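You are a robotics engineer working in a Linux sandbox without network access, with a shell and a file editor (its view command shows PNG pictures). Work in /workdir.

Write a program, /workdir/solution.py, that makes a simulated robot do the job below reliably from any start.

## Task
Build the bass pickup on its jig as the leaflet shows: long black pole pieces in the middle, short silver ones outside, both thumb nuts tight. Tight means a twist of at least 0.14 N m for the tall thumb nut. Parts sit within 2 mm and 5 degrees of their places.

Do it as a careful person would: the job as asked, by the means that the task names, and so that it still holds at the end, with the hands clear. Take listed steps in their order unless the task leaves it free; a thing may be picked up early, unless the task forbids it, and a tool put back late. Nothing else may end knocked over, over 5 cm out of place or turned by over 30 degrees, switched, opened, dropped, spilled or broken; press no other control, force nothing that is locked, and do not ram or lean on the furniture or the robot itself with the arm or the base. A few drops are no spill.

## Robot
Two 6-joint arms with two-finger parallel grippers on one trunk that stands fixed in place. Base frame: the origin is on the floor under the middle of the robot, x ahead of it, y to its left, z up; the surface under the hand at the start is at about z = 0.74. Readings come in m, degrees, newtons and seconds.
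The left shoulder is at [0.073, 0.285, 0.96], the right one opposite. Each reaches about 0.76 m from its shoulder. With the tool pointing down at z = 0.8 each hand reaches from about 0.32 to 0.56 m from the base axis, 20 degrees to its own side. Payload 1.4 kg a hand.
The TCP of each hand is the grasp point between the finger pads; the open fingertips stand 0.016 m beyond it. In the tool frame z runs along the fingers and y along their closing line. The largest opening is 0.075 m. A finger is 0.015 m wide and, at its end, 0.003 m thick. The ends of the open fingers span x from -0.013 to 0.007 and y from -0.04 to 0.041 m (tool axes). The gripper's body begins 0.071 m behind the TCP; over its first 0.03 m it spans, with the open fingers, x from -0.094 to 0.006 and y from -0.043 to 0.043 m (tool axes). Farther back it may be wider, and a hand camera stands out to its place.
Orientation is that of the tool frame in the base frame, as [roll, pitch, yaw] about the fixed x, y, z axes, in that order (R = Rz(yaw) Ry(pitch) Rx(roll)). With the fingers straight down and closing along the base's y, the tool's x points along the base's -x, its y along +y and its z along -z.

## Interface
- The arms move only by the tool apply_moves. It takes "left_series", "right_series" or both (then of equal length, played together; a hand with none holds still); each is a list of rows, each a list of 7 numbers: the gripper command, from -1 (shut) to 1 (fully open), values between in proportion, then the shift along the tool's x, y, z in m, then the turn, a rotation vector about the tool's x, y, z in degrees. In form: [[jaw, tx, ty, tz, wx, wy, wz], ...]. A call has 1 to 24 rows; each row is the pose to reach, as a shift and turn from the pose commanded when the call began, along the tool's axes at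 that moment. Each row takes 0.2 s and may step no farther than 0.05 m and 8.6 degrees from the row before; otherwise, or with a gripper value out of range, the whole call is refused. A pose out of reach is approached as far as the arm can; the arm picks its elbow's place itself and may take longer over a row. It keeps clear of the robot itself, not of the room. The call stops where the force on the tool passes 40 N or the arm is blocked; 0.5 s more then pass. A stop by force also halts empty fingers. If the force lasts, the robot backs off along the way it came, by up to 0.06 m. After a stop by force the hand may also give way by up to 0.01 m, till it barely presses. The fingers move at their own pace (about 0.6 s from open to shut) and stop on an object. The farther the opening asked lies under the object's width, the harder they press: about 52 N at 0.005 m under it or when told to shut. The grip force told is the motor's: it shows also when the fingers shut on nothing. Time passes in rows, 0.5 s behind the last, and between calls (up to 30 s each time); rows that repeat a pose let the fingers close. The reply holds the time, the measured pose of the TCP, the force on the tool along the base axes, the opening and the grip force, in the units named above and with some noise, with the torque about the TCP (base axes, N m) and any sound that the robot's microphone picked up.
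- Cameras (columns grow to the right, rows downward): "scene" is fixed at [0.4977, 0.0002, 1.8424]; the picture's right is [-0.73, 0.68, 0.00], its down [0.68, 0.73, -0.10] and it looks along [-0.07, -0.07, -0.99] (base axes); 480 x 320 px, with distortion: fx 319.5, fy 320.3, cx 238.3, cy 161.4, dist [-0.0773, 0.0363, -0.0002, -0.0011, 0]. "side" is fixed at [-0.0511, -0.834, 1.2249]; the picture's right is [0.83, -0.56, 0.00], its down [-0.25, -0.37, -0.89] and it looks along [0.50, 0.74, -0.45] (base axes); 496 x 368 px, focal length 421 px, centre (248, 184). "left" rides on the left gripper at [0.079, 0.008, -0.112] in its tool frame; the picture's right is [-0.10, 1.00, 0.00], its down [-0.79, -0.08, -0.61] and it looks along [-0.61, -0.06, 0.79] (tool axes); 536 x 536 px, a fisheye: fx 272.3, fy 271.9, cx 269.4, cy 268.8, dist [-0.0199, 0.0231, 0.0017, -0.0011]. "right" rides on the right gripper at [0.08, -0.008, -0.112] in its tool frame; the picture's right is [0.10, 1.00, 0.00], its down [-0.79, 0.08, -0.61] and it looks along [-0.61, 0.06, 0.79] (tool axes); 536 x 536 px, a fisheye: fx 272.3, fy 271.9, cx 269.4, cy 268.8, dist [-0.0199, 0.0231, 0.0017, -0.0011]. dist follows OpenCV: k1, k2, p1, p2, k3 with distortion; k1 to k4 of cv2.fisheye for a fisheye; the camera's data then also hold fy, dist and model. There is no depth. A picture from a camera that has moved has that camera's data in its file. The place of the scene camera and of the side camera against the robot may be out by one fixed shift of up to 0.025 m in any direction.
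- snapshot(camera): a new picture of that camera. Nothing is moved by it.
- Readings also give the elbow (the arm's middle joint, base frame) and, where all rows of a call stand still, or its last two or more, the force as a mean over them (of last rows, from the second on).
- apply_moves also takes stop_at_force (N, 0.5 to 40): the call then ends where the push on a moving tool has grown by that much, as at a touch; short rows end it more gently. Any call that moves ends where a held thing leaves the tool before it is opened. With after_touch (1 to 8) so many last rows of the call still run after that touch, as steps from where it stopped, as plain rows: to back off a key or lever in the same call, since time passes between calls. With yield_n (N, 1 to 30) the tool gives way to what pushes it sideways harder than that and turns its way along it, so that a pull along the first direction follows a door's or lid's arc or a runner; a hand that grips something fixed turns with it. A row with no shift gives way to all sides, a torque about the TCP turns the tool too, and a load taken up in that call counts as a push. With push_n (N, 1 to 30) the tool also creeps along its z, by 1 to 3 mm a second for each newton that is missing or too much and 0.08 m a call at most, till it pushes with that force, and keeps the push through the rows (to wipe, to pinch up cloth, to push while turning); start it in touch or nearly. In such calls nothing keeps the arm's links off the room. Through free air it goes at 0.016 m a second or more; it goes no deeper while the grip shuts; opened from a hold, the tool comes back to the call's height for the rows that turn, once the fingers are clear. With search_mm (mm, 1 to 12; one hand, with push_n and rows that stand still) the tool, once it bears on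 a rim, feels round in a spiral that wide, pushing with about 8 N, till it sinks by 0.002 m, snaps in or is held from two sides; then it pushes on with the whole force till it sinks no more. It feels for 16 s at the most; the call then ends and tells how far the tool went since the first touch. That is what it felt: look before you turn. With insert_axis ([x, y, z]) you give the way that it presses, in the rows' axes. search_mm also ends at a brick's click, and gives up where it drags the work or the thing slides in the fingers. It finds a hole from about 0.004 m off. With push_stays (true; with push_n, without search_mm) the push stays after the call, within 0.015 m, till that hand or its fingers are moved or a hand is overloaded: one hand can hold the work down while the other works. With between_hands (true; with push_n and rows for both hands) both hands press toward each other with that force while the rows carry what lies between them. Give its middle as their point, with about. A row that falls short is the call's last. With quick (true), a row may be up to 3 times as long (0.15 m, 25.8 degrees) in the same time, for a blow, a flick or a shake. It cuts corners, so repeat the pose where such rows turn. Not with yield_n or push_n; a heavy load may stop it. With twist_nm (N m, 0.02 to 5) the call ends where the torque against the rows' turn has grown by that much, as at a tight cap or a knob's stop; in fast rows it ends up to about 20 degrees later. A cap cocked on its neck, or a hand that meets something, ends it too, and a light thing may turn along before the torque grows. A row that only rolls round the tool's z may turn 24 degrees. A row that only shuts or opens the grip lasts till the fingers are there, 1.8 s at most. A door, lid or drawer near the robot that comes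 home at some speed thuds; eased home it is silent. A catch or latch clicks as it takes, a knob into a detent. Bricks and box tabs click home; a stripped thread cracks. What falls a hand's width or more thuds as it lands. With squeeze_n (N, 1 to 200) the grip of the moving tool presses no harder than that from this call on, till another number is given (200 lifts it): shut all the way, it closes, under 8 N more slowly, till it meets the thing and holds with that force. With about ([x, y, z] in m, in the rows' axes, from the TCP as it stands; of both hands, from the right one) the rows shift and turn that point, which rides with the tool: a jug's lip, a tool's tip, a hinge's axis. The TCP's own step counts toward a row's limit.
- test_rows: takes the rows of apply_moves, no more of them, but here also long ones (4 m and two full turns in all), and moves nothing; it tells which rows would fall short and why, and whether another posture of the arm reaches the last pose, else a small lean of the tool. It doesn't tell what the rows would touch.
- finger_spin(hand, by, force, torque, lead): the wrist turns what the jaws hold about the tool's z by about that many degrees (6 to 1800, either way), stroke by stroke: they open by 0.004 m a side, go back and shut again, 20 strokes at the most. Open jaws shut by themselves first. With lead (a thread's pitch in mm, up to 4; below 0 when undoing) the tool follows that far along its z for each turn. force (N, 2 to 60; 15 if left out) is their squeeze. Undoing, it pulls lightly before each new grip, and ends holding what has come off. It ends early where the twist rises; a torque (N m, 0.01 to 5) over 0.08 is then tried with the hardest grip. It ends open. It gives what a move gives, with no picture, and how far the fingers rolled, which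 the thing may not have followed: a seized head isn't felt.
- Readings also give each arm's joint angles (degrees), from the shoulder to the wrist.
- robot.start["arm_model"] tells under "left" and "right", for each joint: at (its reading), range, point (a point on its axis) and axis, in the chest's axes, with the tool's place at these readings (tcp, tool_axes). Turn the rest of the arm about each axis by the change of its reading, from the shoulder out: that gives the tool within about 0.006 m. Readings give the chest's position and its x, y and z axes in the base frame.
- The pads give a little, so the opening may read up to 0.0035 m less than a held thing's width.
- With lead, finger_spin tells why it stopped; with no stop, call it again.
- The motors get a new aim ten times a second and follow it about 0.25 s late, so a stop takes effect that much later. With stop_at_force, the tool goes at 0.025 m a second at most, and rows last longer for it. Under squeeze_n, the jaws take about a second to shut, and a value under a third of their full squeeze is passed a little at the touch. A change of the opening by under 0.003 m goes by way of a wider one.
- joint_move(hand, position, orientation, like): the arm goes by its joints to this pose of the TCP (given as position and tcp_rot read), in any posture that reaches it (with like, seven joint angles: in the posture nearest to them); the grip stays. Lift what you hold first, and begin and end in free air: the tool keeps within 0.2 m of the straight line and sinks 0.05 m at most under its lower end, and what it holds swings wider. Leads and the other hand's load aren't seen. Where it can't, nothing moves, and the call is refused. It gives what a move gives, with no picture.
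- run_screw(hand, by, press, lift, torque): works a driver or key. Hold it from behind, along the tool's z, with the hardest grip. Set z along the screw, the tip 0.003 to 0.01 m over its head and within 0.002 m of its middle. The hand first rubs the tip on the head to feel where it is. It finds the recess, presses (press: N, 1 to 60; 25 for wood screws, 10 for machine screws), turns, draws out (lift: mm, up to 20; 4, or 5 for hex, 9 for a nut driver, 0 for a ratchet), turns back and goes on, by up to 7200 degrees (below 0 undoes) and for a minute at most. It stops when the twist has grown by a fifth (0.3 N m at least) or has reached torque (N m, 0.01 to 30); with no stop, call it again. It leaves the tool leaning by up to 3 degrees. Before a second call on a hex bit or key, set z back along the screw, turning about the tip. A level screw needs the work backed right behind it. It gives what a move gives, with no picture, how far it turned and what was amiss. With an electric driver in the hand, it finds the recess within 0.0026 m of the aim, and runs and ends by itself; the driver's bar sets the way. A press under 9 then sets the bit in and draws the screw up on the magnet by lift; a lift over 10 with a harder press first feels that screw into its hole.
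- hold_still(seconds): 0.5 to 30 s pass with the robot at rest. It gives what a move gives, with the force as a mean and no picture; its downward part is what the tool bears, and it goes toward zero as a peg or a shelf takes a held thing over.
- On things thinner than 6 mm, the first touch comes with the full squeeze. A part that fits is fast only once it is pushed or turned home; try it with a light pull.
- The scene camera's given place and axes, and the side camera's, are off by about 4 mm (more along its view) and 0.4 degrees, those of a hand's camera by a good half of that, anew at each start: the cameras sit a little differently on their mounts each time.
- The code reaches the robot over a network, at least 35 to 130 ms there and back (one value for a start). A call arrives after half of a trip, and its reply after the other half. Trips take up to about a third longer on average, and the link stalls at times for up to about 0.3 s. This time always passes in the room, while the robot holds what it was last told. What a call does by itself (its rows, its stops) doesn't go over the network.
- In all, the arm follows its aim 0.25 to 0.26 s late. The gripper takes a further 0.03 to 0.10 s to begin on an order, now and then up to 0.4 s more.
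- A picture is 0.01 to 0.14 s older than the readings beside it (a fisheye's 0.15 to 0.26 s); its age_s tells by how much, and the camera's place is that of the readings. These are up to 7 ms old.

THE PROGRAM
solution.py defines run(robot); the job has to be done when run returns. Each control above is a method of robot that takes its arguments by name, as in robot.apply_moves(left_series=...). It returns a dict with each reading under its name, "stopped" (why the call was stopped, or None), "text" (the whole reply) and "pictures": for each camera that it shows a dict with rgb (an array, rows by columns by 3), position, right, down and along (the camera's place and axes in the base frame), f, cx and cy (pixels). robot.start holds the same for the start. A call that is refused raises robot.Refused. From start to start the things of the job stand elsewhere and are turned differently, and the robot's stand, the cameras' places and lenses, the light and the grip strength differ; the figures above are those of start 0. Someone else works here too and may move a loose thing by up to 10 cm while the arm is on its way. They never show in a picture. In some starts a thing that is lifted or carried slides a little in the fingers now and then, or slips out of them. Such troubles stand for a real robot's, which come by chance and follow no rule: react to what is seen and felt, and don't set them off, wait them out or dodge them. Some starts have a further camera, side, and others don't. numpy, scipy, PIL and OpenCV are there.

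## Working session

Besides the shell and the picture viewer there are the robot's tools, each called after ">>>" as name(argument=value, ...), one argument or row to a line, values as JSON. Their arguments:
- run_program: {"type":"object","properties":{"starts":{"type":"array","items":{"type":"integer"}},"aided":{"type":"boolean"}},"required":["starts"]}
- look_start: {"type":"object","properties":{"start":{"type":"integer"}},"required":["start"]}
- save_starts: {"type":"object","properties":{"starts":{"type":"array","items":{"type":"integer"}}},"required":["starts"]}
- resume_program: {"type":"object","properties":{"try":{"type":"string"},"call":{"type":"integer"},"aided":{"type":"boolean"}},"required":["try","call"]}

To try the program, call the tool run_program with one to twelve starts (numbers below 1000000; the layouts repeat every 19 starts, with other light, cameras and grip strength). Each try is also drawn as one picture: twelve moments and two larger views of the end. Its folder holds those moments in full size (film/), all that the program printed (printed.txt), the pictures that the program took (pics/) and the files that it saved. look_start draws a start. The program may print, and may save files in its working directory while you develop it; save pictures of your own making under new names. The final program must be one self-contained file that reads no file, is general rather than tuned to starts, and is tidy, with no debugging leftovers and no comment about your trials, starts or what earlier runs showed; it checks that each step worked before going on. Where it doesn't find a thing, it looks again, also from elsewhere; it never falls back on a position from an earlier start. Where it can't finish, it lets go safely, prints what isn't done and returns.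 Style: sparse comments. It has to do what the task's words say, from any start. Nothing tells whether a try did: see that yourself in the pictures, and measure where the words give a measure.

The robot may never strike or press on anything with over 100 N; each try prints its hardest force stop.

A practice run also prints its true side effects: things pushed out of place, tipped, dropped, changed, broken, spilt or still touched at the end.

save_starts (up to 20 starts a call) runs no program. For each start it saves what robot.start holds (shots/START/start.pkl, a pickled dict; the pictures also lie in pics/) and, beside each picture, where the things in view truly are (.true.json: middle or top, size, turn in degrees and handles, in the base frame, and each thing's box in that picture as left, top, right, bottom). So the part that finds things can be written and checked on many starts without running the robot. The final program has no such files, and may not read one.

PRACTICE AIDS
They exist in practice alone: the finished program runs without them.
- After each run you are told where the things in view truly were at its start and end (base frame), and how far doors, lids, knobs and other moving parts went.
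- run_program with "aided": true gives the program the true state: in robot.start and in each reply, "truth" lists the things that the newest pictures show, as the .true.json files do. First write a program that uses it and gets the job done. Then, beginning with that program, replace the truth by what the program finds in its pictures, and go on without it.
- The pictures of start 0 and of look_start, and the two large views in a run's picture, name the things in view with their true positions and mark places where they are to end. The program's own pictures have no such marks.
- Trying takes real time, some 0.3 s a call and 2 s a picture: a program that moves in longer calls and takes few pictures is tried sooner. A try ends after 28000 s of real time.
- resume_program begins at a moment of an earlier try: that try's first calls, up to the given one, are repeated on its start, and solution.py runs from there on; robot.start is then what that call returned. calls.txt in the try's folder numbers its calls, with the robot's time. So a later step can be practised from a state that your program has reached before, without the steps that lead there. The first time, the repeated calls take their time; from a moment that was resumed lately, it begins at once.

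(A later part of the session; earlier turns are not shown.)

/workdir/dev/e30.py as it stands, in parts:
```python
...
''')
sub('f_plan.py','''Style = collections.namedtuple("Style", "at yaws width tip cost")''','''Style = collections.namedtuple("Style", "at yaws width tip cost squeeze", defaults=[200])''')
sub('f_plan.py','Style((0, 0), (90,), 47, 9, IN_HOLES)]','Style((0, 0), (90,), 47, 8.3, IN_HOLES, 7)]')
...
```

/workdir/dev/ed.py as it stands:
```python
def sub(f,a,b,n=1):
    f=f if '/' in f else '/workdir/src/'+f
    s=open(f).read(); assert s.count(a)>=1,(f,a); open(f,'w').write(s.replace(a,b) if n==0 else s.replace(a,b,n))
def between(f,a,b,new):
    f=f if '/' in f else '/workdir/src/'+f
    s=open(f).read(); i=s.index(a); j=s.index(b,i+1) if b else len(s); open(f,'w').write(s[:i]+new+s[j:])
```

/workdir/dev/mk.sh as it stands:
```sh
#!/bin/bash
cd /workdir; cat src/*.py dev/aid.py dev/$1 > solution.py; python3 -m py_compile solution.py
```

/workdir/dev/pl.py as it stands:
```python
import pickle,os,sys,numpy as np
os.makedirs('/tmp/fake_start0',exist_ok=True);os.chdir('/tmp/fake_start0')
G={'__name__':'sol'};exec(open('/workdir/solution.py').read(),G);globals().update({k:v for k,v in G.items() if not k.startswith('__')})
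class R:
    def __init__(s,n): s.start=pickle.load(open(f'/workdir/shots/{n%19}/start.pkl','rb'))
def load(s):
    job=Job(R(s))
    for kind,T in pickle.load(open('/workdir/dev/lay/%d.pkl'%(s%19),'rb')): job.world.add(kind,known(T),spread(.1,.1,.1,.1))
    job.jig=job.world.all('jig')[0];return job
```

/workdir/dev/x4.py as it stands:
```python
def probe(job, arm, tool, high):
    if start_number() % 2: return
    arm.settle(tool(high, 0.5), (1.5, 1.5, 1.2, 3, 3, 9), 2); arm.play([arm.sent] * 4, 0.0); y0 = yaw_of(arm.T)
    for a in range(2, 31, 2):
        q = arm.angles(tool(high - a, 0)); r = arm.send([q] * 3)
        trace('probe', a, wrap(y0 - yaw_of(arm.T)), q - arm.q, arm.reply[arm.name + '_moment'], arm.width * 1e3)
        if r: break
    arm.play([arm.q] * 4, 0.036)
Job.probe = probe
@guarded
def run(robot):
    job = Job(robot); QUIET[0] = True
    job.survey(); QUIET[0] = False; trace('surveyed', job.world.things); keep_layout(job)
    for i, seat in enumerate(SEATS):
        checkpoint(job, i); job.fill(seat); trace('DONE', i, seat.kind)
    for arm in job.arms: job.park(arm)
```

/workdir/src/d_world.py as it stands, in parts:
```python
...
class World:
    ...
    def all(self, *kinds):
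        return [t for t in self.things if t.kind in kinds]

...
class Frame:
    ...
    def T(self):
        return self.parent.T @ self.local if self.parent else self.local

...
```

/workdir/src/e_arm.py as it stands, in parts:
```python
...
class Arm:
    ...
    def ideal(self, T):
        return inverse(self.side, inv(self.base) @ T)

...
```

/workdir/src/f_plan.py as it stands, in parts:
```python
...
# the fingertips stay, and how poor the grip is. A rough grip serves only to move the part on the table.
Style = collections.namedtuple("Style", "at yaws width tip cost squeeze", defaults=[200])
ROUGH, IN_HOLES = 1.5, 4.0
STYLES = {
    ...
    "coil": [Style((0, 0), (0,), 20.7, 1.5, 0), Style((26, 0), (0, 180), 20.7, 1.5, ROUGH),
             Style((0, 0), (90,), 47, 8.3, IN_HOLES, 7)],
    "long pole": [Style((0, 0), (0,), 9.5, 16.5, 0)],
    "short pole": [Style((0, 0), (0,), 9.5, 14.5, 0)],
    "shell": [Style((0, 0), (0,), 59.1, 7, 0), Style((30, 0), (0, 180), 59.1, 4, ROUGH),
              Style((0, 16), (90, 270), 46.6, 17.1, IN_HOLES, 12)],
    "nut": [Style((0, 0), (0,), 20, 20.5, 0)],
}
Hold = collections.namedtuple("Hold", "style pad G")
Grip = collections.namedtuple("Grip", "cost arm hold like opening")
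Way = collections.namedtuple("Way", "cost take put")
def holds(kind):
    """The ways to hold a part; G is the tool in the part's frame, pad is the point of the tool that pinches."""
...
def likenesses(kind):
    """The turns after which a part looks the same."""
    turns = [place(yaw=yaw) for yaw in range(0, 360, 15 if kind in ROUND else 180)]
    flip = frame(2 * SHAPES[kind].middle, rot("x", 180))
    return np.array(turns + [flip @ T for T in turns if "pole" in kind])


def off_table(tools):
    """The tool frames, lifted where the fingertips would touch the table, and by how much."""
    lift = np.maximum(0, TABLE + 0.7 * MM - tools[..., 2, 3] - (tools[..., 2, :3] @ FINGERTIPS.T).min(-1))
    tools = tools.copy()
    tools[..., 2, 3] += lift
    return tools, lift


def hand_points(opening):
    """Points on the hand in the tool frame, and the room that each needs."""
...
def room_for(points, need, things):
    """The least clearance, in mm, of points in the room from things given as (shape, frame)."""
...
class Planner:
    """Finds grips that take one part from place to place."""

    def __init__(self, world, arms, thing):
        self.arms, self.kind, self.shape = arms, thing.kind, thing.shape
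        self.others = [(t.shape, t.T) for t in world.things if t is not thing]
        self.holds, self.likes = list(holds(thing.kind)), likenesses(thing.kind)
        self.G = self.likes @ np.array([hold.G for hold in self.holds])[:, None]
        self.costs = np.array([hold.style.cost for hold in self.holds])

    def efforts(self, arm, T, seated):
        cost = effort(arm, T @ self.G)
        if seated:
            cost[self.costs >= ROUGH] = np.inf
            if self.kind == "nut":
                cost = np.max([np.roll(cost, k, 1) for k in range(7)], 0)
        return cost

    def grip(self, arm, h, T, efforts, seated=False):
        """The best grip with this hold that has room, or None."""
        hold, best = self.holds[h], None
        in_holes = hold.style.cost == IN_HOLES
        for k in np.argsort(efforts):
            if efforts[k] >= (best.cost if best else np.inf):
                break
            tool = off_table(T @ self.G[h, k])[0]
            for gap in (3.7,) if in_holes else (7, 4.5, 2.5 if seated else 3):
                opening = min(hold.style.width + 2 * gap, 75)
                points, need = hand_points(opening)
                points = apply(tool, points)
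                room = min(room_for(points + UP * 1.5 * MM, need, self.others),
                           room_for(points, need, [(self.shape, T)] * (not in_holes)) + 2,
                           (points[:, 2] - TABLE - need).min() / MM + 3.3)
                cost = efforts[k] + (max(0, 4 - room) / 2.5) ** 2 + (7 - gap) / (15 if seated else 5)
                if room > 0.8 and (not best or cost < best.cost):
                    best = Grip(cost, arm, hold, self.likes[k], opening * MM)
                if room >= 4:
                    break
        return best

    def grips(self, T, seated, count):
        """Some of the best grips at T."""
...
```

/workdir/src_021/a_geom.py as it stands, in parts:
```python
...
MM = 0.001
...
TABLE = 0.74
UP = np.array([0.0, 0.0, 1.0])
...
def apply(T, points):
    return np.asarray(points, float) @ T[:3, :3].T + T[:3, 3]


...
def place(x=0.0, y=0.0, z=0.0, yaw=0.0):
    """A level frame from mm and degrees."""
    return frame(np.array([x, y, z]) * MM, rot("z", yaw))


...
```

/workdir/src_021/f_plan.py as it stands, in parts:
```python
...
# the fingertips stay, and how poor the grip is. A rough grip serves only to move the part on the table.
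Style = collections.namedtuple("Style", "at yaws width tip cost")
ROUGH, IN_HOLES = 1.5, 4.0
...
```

```bash
cd /workdir/dev; for s in 4 11 14 18 12 7 16 9 10; do cp ../runs/022_start$s/layout.pkl lay/$s.pkl; done; cp ../runs/021_start6/layout.pkl lay/6.pkl; cp ../runs/021_start0/layout.pkl lay/0.pkl
cat > e32.py <<'E'
from ed import *
sub('f_plan.py','"at yaws width tip cost squeeze", defaults=[200])','"at yaws width tip cost")')
sub('f_plan.py','ROUGH, IN_HOLES = 1.5, 4.0','ROUGH = 1.5')
sub('f_plan.py',''',
             Style((0, 0), (90,), 47, 8.3, IN_HOLES, 7)]''',', Style((0, 0), (0,), 20.7, 6, ROUGH)]')
sub('f_plan.py',''',
              Style((0, 16), (90, 270), 46.6, 17.1, IN_HOLES, 12)]''',', Style((0, 0), (0,), 59.1, 13.5, ROUGH)]')
sub('f_plan.py','''Grip = collections.namedtuple("Grip", "cost arm hold like opening")''','''Grip = collections.namedtuple("Grip", "cost arm hold like opening skew", defaults=[0])''')
between('f_plan.py','    def __init__(self, world, arms, thing):','    def efforts(','''    def __init__(self, world, arms, thing, skew=0):
        """With a skew, the fingers come down askew, and turn the part by so many degrees as they close."""
        self.arms, self.kind, self.shape, self.skew = arms, thing.kind, thing.shape, skew
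        self.actual, self.start = thing.T, thing.T @ place(yaw=skew)
        self.others = [(t.shape, t.T) for t in world.things if t is not thing]
        self.holds = [hold for hold in holds(thing.kind) if not (skew and any(hold.style.at))]
        self.likes = likenesses(thing.kind)
        self.G = self.likes @ np.array([hold.G for hold in self.holds])[:, None]
        self.costs = np.array([hold.style.cost for hold in self.holds])

''')
between('f_plan.py','        in_holes = hold','        return best','''        skew = self.skew * (T is self.start)
        for k in np.argsort(efforts):
            if efforts[k] >= (best.cost if best else np.inf):
                break
            tool = off_table(T @ self.G[h, k])[0]
            for gap in (7, 4.5, 2.5 if seated else 3)[:1 if skew else 3]:
                opening = 75 if skew else min(hold.style.width + 2 * gap, 75)
                points, need = hand_points(opening)
                points = apply(tool, points)
                room = min(room_for(points + UP * 1.5 * MM, need, self.others),
                           room_for(points, need, [(self.shape, self.actual if skew else T)]) + (-1 if skew else 2),
                           (points[:, 2] - TABLE - need).min() / MM + 3.3)
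                cost = efforts[k] + (max(0, 4 - room) / 2.5) ** 2 + (7 - gap) / (15 if seated else 5)
                if room > 0.8 and (not best or cost < best.cost):
                    best = Grip(cost, arm, hold, self.likes[k], opening * MM, skew)
                if room >= 4:
                    break
''')
E
python3 e32.py; ./mk.sh x4.py; cat > p13.py <<'E'
from pl import *
for s,kind,x in ((0,'shell',.69),(3,'coil',.662),(3,'shell',.64),(8,'coil',.74),(10,'coil',.64),(4,'coil',.618),(11,'coil',.572),(11,'shell',.6),(11,'bar',.65),(1,'coil',.573),(9,'shell',.61)):
    job=load(s);t=min(job.world.all(kind),key=lambda t:abs(t.T[0,3]-x));out=[]
    for skew in (0,10,-10,15,-15,20,-20,30,-30,40,-40,50,-50,55,-55,60,-60):
        P=Planner(job.world,job.arms,t,skew);g=P.grips(P.start,False,3)
        if g:
            g=min(g,key=lambda g:g.cost+g.hold.style.cost);q=g.arm.ideal(P.start@g.like@g.hold.G)
            sweep=min(room_for(apply(t.T@place(yaw=skew*f),t.shape.rims[::3,:3]),np.zeros(len(t.shape.rims[::3])),P.others) for f in (.5,1))
            out.append('%d:%s tip%.0f J3=%.0f sweep%.0f'%(skew,g,g.hold.style.tip,q[2],sweep))
    print(s,t,*out[:7],sep='\n    ')
E
python3 p13.py
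```

```text
0
    shell(688,-355,0.2,54,0.1)
    -15:<right w59@0 p45 y0 o75 c5.3> tip14 J3=35 sweep30
    -20:<right w59@0 p50 y0 o75 c3.8> tip14 J3=55 sweep30
3
    coil(662,195,-0.1,62,0.1)
    -20:<left w21@0 p45 y0 o75 c5.1> tip2 J3=36 sweep30
    -30:<left w21@0 p45 y0 o75 c2.9> tip2 J3=54 sweep30
    -40:<left w21@0 p40 y0 o75 c2.1> tip2 J3=54 sweep29
    -50:<left w21@0 p40 y0 o75 c2.3> tip2 J3=60 sweep28
    55:<left w21@0 p45 y180 o75 c7.1> tip2 J3=34 sweep30
    -55:<left w21@0 p40 y0 o75 c2.2> tip2 J3=62 sweep27
    60:<left w21@0 p45 y180 o75 c4.4> tip6 J3=45 sweep30
3
    shell(641,29,0.2,93,0.2)
    20:<left w59@0 p50 y180 o75 c4.8> tip14 J3=42 sweep6
8
    coil(740,238,-0.0,84,0.1)
10
    coil(640,46,-0.2,24,0.2)
    -10:<left w21@0 p45 y0 o75 c4.3> tip6 J3=43 sweep30
    -15:<left w21@0 p45 y0 o75 c3.8> tip6 J3=49 sweep30
    -40:<left w21@0 p40 y0 o75 c3.4> tip6 J3=51 sweep30
    -50:<left w21@0 p40 y0 o75 c3.0> tip2 J3=52 sweep30
    -55:<left w21@0 p40 y0 o75 c2.8> tip2 J3=51 sweep30
    -60:<left w21@0 p40 y0 o75 c3.1> tip6 J3=50 sweep30
4
    coil(618,247,0.1,83,0.0)
    20:<left w21@0 p55 y180 o75 c5.6> tip6 J3=37 sweep22
    -20:<left w21@0 p-25 y180 o75 c3.0> tip2 J3=40 sweep6
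    30:<left w21@0 p-25 y0 o75 c2.3> tip6 J3=53 sweep19
    -30:<left w21@0 p40 y0 o75 c1.9> tip2 J3=57 sweep1
    40:<left w21@0 p40 y180 o75 c1.9> tip6 J3=64 sweep14
    -40:<left w21@0 p40 y0 o75 c1.4> tip2 J3=68 sweep-3
    50:<left w21@0 p35 y180 o75 c2.7> tip2 J3=66 sweep10
11
    coil(571,65,-0.2,68,0.2)
    0:<right w21@0 p45 y0 o35 c2.7> tip6 J3=53 sweep8
    -40:<left w21@0 p35 y0 o75 c1.8> tip6 J3=56 sweep-7
    -50:<left w21@0 p35 y0 o75 c1.4> tip2 J3=64 sweep-7
    -55:<left w21@0 p35 y0 o75 c1.2> tip2 J3=68 sweep-7
    -60:<left w21@0 p35 y0 o75 c1.6> tip6 J3=70 sweep-7
11
    shell(601,-234,0.3,105,0.3)
    10:<right w59@0 p35 y180 o75 c2.7> tip7 J3=43 sweep30
    15:<right w59@0 p35 y180 o75 c2.9> tip7 J3=51 sweep30
    20:<right w59@0 p25 y180 o75 c3.5> tip7 J3=45 sweep30
11
    bar(649,-83,-0.3,91,0.1)
    0:<right w69@0 p40 y180 o75 c2.3> tip1 J3=51 sweep30
    10:<right w69@0 p45 y180 o75 c3.4> tip1 J3=66 sweep30
    30:<right w69@0 p45 y180 o75 c2.2> tip1 J3=65 sweep30
    40:<right w69@0 p40 y180 o75 c2.3> tip1 J3=51 sweep30
    -40:<right w21@0 p40 y0 o75 c3.0> tip1 J3=43 sweep25
    50:<right w69@0 p40 y180 o75 c3.0> tip1 J3=43 sweep26
    -50:<right w21@0 p40 y0 o75 c2.3> tip1 J3=51 sweep23
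1
    coil(573,42,-0.0,85,0.1)
    0:<right w21@0 p50 y0 o35 c3.6> tip2 J3=43 sweep26
    10:<left w21@0 p45 y180 o75 c2.4> tip2 J3=54 sweep23
    -10:<right w21@0 p50 y0 o75 c2.5> tip2 J3=59 sweep29
    15:<left w21@0 p45 y180 o75 c2.0> tip2 J3=61 sweep22
    -15:<right w21@0 p50 y0 o75 c2.2> tip2 J3=64 sweep30
    20:<left w21@0 p40 y180 o75 c1.7> tip2 J3=61 sweep22
    -20:<right w21@0 p40 y0 o75 c2.4> tip2 J3=50 sweep30
9
    shell(612,-53,0.1,69,0.1)
    0:<right w59@0 p50 y0 o73 c2.3> tip7 J3=61 sweep30
    10:<right w59@0 p55 y0 o75 c4.5> tip7 J3=52 sweep30
    -10:<right w59@0 p40 y0 o75 c2.1> tip7 J3=55 sweep30
    15:<right w59@0 p55 y0 o75 c5.8> tip14 J3=38 sweep30
    -15:<right w59@0 p40 y0 o75 c2.8> tip7 J3=59 sweep30
    -20:<right w59@0 p40 y0 o75 c2.6> tip14 J3=62 sweep30
```

```bash
cd /workdir; ls; wc -l src/*.py dev/aid.py; cat dev/mk.sh; cat src/a_geom.py src/b_shape.py
```

```text
__pycache__
dev
kin_check.py
mont.py
pics
runs
shots
solution.py
src
src_021
src_old
start0
tab.py
v
   110 src/a_geom.py
   205 src/b_shape.py
   251 src/c_view.py
   190 src/d_world.py
   275 src/e_arm.py
   190 src/f_plan.py
   204 src/g_find.py
   171 src/h_job.py
   409 src/i_job.py
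    98 dev/aid.py
  2103 total
#!/bin/bash
cd /workdir; cat src/*.py dev/aid.py dev/$1 > solution.py; python3 -m py_compile solution.py
"""Builds the two-coil bass pickup on its jig."""
import collections
import contextlib
import itertools

import cv2
import numpy as np
from scipy import fft, ndimage
from scipy.spatial import ConvexHull
from scipy.spatial.transform import Rotation

cv2.setNumThreads(1)
MM = 0.001
DEG = np.pi / 180
TABLE = 0.74
UP = np.array([0.0, 0.0, 1.0])
UNITS = np.array([MM] * 3 + [DEG] * 3)
SIDE = {"left": -1, "right": 1}


# ---------------------------------------------------------------- frames

def turn(vector):
    return cv2.Rodrigues(np.asarray(vector, float))[0]


def turn_of(R):
    return Rotation.from_matrix(R[:3, :3]).as_rotvec()


def rot(axis, degrees):
    return turn(np.eye(3)["xyz".index(axis)] * degrees * DEG)


def frame(p=(0, 0, 0), R=None):
    T = np.eye(4)
    T[:3, 3] = p
    if R is not None:
        T[:3, :3] = R
    return T


def inv(T):
    R = T[:3, :3].T
    return frame(-R @ T[:3, 3], R)


def apply(T, points):
    return np.asarray(points, float) @ T[:3, :3].T + T[:3, 3]


def twist(x):
    return frame(x[:3], turn(x[3:]))


def untwist(T):
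    return np.r_[T[:3, 3], turn_of(T)]


def adjoint(T):
    A = np.zeros((6, 6))
    A[:3, :3] = A[3:, 3:] = T[:3, :3]
    A[:3, 3:] = np.cross(T[:3, 3], T[:3, :3].T).T
    return A


def shifted(T, by):
    return frame(T[:3, 3] + by, T[:3, :3])


def raised(T, mm):
    return shifted(T, UP * mm * MM)


def place(x=0.0, y=0.0, z=0.0, yaw=0.0):
    """A level frame from mm and degrees."""
    return frame(np.array([x, y, z]) * MM, rot("z", yaw))


def levelled(T, z):
    return frame((*T[:2, 3], z), rot("z", yaw_of(T)))


def yaw_of(T):
    return np.arctan2(T[1, 0], T[0, 0]) / DEG


def tilt_of(T):
    return np.arccos(np.clip(T[2, 2], -1, 1)) / DEG


def wrap(degrees, period=360):
    return (degrees + period / 2) % period - period / 2


def norm(v):
    return float(np.linalg.norm(v))


def unit(v):
    return v / (np.linalg.norm(v, axis=-1, keepdims=True) + 1e-12)


def sigmas(*values):
    """Covariance of a pose from six standard deviations in mm and degrees."""
    return np.diag((np.array(values, float) * UNITS) ** 2)


def spread(xy, z, tilt, yaw):
    return sigmas(xy, xy, z, tilt, tilt, yaw)
# ---------------------------------------------------------------- shapes

class Slab:
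    """An upright prism with rounded corners and round holes, given in mm."""

    def __init__(self, length, width, corner, bottom, top, at=(0, 0), holes=(), rims="tb", flanked=True):
        self.half = np.array([length, width]) * MM / 2
        self.r = min(corner * MM, *self.half)
        self.z0, self.z1 = bottom * MM, top * MM
        self.at = np.array(at, float) * MM
        self.holes = [(np.array(h[:2]) * MM, h[2] * MM / 2) for h in holes]
        self.rims, self.flanked = rims, flanked

    def distance(self, xy, holes=True):
        q = np.abs(xy - self.at) - (self.half - self.r)
        d = np.hypot(np.maximum(q[..., 0], 0), np.maximum(q[..., 1], 0))
        d += np.minimum(np.maximum(q[..., 0], q[..., 1]), 0) - self.r
        for c, r in self.holes if holes else ():
            d = np.maximum(d, r - np.hypot(xy[..., 0] - c[0], xy[..., 1] - c[1]))
        return d

    def outline(self, step):
        """Runs of points with their outward normals."""
        core = self.half - self.r
        for k, sign in itertools.product((0, 1), (1, -1)):
            count = int(round(2 * core[1 - k] / step))
            if count:
                n = np.eye(2)[k] * sign
                along = ((np.arange(count) + 0.5) / count * 2 - 1) * core[1 - k]
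                yield self.at + n * self.half + np.outer(along, np.eye(2)[1 - k]), np.tile(n, (count, 1))
        arcs = [(self.at + core * s, self.r, s, 1) for s in QUADRANTS if self.r > 0]
        arcs += [(c, r, s, -1) for c, r in self.holes for s in QUADRANTS]
        for c, r, s, out in arcs:
            count = max(2, int(round(r * np.pi / 2 / step * 1.5)))
            a = (np.arange(count) + 0.5) / count * np.pi / 2
            n = np.c_[np.cos(a), np.sin(a)] * s
            yield c + r * n, n * out

    def flanks(self, eye):
        """Upright edges that show from the eye."""
        core = self.half - self.r
        for s in QUADRANTS:
            c = self.at + core * s
            d = eye[:2] - c
            if self.r == 0:
                if (d * s).max() > 0:
                    yield c, s / np.sqrt(2)
            elif norm(d) > self.r:
                for side in (1, -1):
                    a = np.arctan2(d[1], d[0]) + side * np.arccos(self.r / norm(d))
                    n = np.array([np.cos(a), np.sin(a)])
                    if (n * s).min() >= 0:
                        yield c + self.r * n, n

    def blocks(self, points, eye, grow=0.0):
        d = eye - points
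        d[np.abs(d) < 1e-9] = 1e-9
        a = (np.r_[self.at - self.half, self.z0] - grow - points) / d
        b = (np.r_[self.at + self.half, self.z1] + grow - points) / d
        near = np.maximum(np.minimum(a, b).max(1), 0)
        far = np.minimum(np.maximum(a, b).min(1), 1)
        hit = near < far
        if hit.any():
            t = near[hit, None] + (far - near)[hit, None] * np.linspace(0.02, 0.98, 9)
            xy = points[hit, None, :2] + t[..., None] * d[hit, None, :2]
            hit[hit] = self.distance(xy).min(1) < grow
        return hit


QUADRANTS = [np.array(s, float) for s in itertools.product((1, -1), repeat=2)]


def disc(diameter, bottom, top, at=(0, 0), **more):
    return Slab(diameter, diameter, diameter, bottom, top, at, **more)


def mirrored(x, y):
    return sorted({(sx * x, sy * y) for sx in (1, -1) for sy in (1, -1)})


class Shape:
    """A part made of slabs: origin under its middle, x along it, z up."""

    def __init__(self, slabs, step=1.5):
        self.slabs, self.step = slabs, step * MM
        self.high = np.max([np.r_[s.at + s.half, s.z1] for s in slabs], 0)
        self.middle = np.array([0, 0, self.high[2] / 2])
        self.radius = norm(self.high - self.middle)
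        rows = []
        for slab in slabs:
            for xy, n in slab.outline(self.step):
                for rim, z, up in (("t", slab.z1, 1), ("b", slab.z0, -1)):
                    if rim not in slab.rims:
                        continue
                    keep = np.ones(len(xy), bool)
                    for other in slabs:
                        if other is not slab and other.z0 < z - up * 1e-5 < other.z1:
                            keep &= other.distance(xy + n * 1e-4, holes=False) > 0
                    one = np.ones(len(xy))
                    rows.append(np.c_[xy, z * one, n, 0 * one, up * one][keep])
        self.rims = np.vstack(rows)

    def edges(self, eye):
        """Points, tangents and outward directions of the edges that show from the eye."""
        p, n, up = self.rims[:, :3], self.rims[:, 3:6], self.rims[:, 6]
        facing = (((eye - p) * n).sum(1) > 0) | ((eye[2] - p[:, 2]) * up > 0)
        rows = [np.c_[p, np.cross(UP, n), n + np.outer(up, UP)][facing]]
        for slab in self.slabs:
            count = int((slab.z1 - slab.z0) / self.step * 1.5)
            if count > 1 and slab.flanked:
                z = slab.z0 + (np.arange(count) + 0.5) / count * (slab.z1 - slab.z0)
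                for xy, out in slab.flanks(eye):
                    row = np.tile(np.r_[xy, 0, UP, out, 0], (count, 1))
                    row[:, 2] = z
                    rows.append(row)
        rows = np.vstack(rows)
        rows = rows[~self.blocks(rows[:, :3] + rows[:, 6:9] * 0.12 * MM, eye)]
        return rows[:, :3], rows[:, 3:6], rows[:, 6:9]

    def blocks(self, points, eye, grow=0.0):
        hidden = np.zeros(len(points), bool)
        for slab in self.slabs:
            hidden |= slab.blocks(points, eye, grow)
        return hidden

    def clearance(self, points):
        """How far the points are from the part, if they come down from above."""
        above = np.min([np.maximum(s.distance(points[..., :2], holes=False), points[..., 2] - s.z1) for s in self.slabs], 0)
        return np.maximum(above, min(s.z0 for s in self.slabs) - 3 * MM - points[..., 2])


class Jaws:
    """The fingers and the gripper's body in the tool frame, as the hand's camera sees them."""
    middle, radius = np.zeros(3), 1.0

    def __init__(self, width):
        inner, tip, kink, corner = (6.5, 0, 15.2), (6.5, 2.6, 15.2), (6.5, 7.35, -11.45), (6.45, 20.2, -42)
        heel, back = (-10.84, -0.23, 8), (-54.9, 2.78, -40)
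        waist = [kink, (6.5, 0, -11.45), (-22, 0, -11.45), (-15, 7.35, -11.45)]
        blocks = [waist + [inner, tip, heel, (-1, 0, 15.2), (-1, 1.5, 15.2)],
                  waist + [corner, back, (6.5, 4, -56), (6.5, 27, -56), (-60, 0, -56), (-60, 20, -56)]]
        lines = [(tip, kink, 0.1, 0.9, 16), (kink, corner, 0.08, 0.85, 24), (inner, tip, 0.3, 0.7, 3),
                 (heel, back, 0.1, 0.8, 30)]
        self.hulls = [ConvexHull(np.array(list(itertools.product((-94, 6), (-47, 47), (-56, -200)))) * MM).equations]
        rows = []
        for side in (1, -1):
            def put(p):
                return (np.array(p, float) * MM + [0, width / 2, 0]) * [1, side, 1]
            for a, b, start, end, count in lines:
                a, b = put(a), put(b)
                rows.append(np.c_[a + np.outer(np.linspace(start, end, count), b - a), np.tile(unit(b - a), (count, 1))])
            self.hulls += [ConvexHull(put(block)).equations for block in blocks]
        self.rows = np.vstack(rows)

    def edges(self, eye):
        return self.rows[:, :3], self.rows[:, 3:], np.zeros((len(self.rows), 3))

    def blocks(self, points, eye, grow=0.0):
        hidden = np.zeros(len(points), bool)
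        for planes in self.hulls:
            a, b = points @ planes[:, :3].T + planes[:, 3] - grow, planes[:, :3] @ eye + planes[:, 3] - grow
            t = a / np.where(np.abs(a - b) < 1e-12, 1e-12, a - b)
            hidden |= np.where(a > 0, np.where(b > 0, 2, t), 0).max(1) < np.where(b > 0, t, 1).min(1)
        return hidden


# ---------------------------------------------------------------- the parts

def bores(places, diameter):
    return [(*p, diameter) for p in places]


STUDS, PINS = mirrored(60, 0), mirrored(39.5, 16)
INNER, OUTER = mirrored(9.5, 16), mirrored(28.5, 16)
RACK_HOLES = mirrored(15, 17) + mirrored(45, 17)
COIL_HOLES = bores(mirrored(9.5, 0) + mirrored(28.5, 0), 10)
JIG_TOP, STUD_TOP, PLATE_TOP, PIN_TOP = 20.0, 34.8, 1.6, 19.0


def pole(length):
    return Shape([disc(9.5, 1, length - 1, rims=""), disc(8.9, 0.6, length - 0.6)], 1.0)


SHAPES = {
    "jig": Shape([Slab(184.1, 79.8, 0, 2, JIG_TOP)] + [disc(4.8, JIG_TOP, STUD_TOP, p) for p in STUDS]
                 + [disc(6.8, JIG_TOP, 21.1, p, rims="t") for p in mirrored(82, 29.8)], 2.0),
    "tray": Shape([Slab(130, 170.4, 0, 0, 5.4)]
                  + [Slab(4.7, 21.7, 0, 5.4, 14, (x, 63.6)) for x in (-45, -20, 20, 45)]
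                  + [Slab(5.7, w, 0, 5.4, 14, (x, y)) for x in (-25, 25) for y, w in ((20.6, 23.6), (-39.7, 49.8))], 2.5),
    "rack": Shape([Slab(121.8, 61.9, 4, 5, 12.1, holes=bores(RACK_HOLES, 10.6), rims="t"),
                   Slab(121.8, 61.9, 0, 0, 5, rims="b")], 2.0),
    "leaflet": Shape([Slab(420, 281, 0, -60, 0, rims="t", flanked=False)], 6.0),
    "plate": Shape([Slab(98, 59, 4.2, 0, PLATE_TOP), Slab(137, 17.1, 6.1, 0, PLATE_TOP, holes=bores(STUDS, 5.5))]
                   + [disc(2.5, PLATE_TOP, PIN_TOP, p) for p in PINS]
                   + [Slab(6, 1.5, 0, PLATE_TOP, 4.8, p) for p in mirrored(19, 11.7)]),
    "spacer": Shape([Slab(48, 8, 0, 0, 5.9, holes=bores(mirrored(16, 0), 3.3))], 1.0),
    "bar": Shape([Slab(69, 21, 0, 0, 6)], 1.2),
    "coil": Shape([Slab(90, 20.7, 9.1, 11.4, 12.6, holes=COIL_HOLES + bores(mirrored(39.5, 0), 3.6), rims="t"),
                   Slab(88, 18.7, 9.1, 1.2, 11.4, holes=COIL_HOLES, rims=""), Slab(90, 20.7, 9.1, 0, 1.2, rims="b")]),
    "long pole": pole(28),
    "short pole": pole(25),
    "shell": Shape([Slab(98.1, 59.1, 4.2, 0, 21.5, holes=bores(INNER + OUTER, 10.4)),
                    Slab(137, 17.1, 6.2, 0, 3, holes=bores(STUDS, 5.5))]),
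    "nut": Shape([disc(11.5, 0, 19), disc(20, 19, 28.5)], 1.2),
}
```

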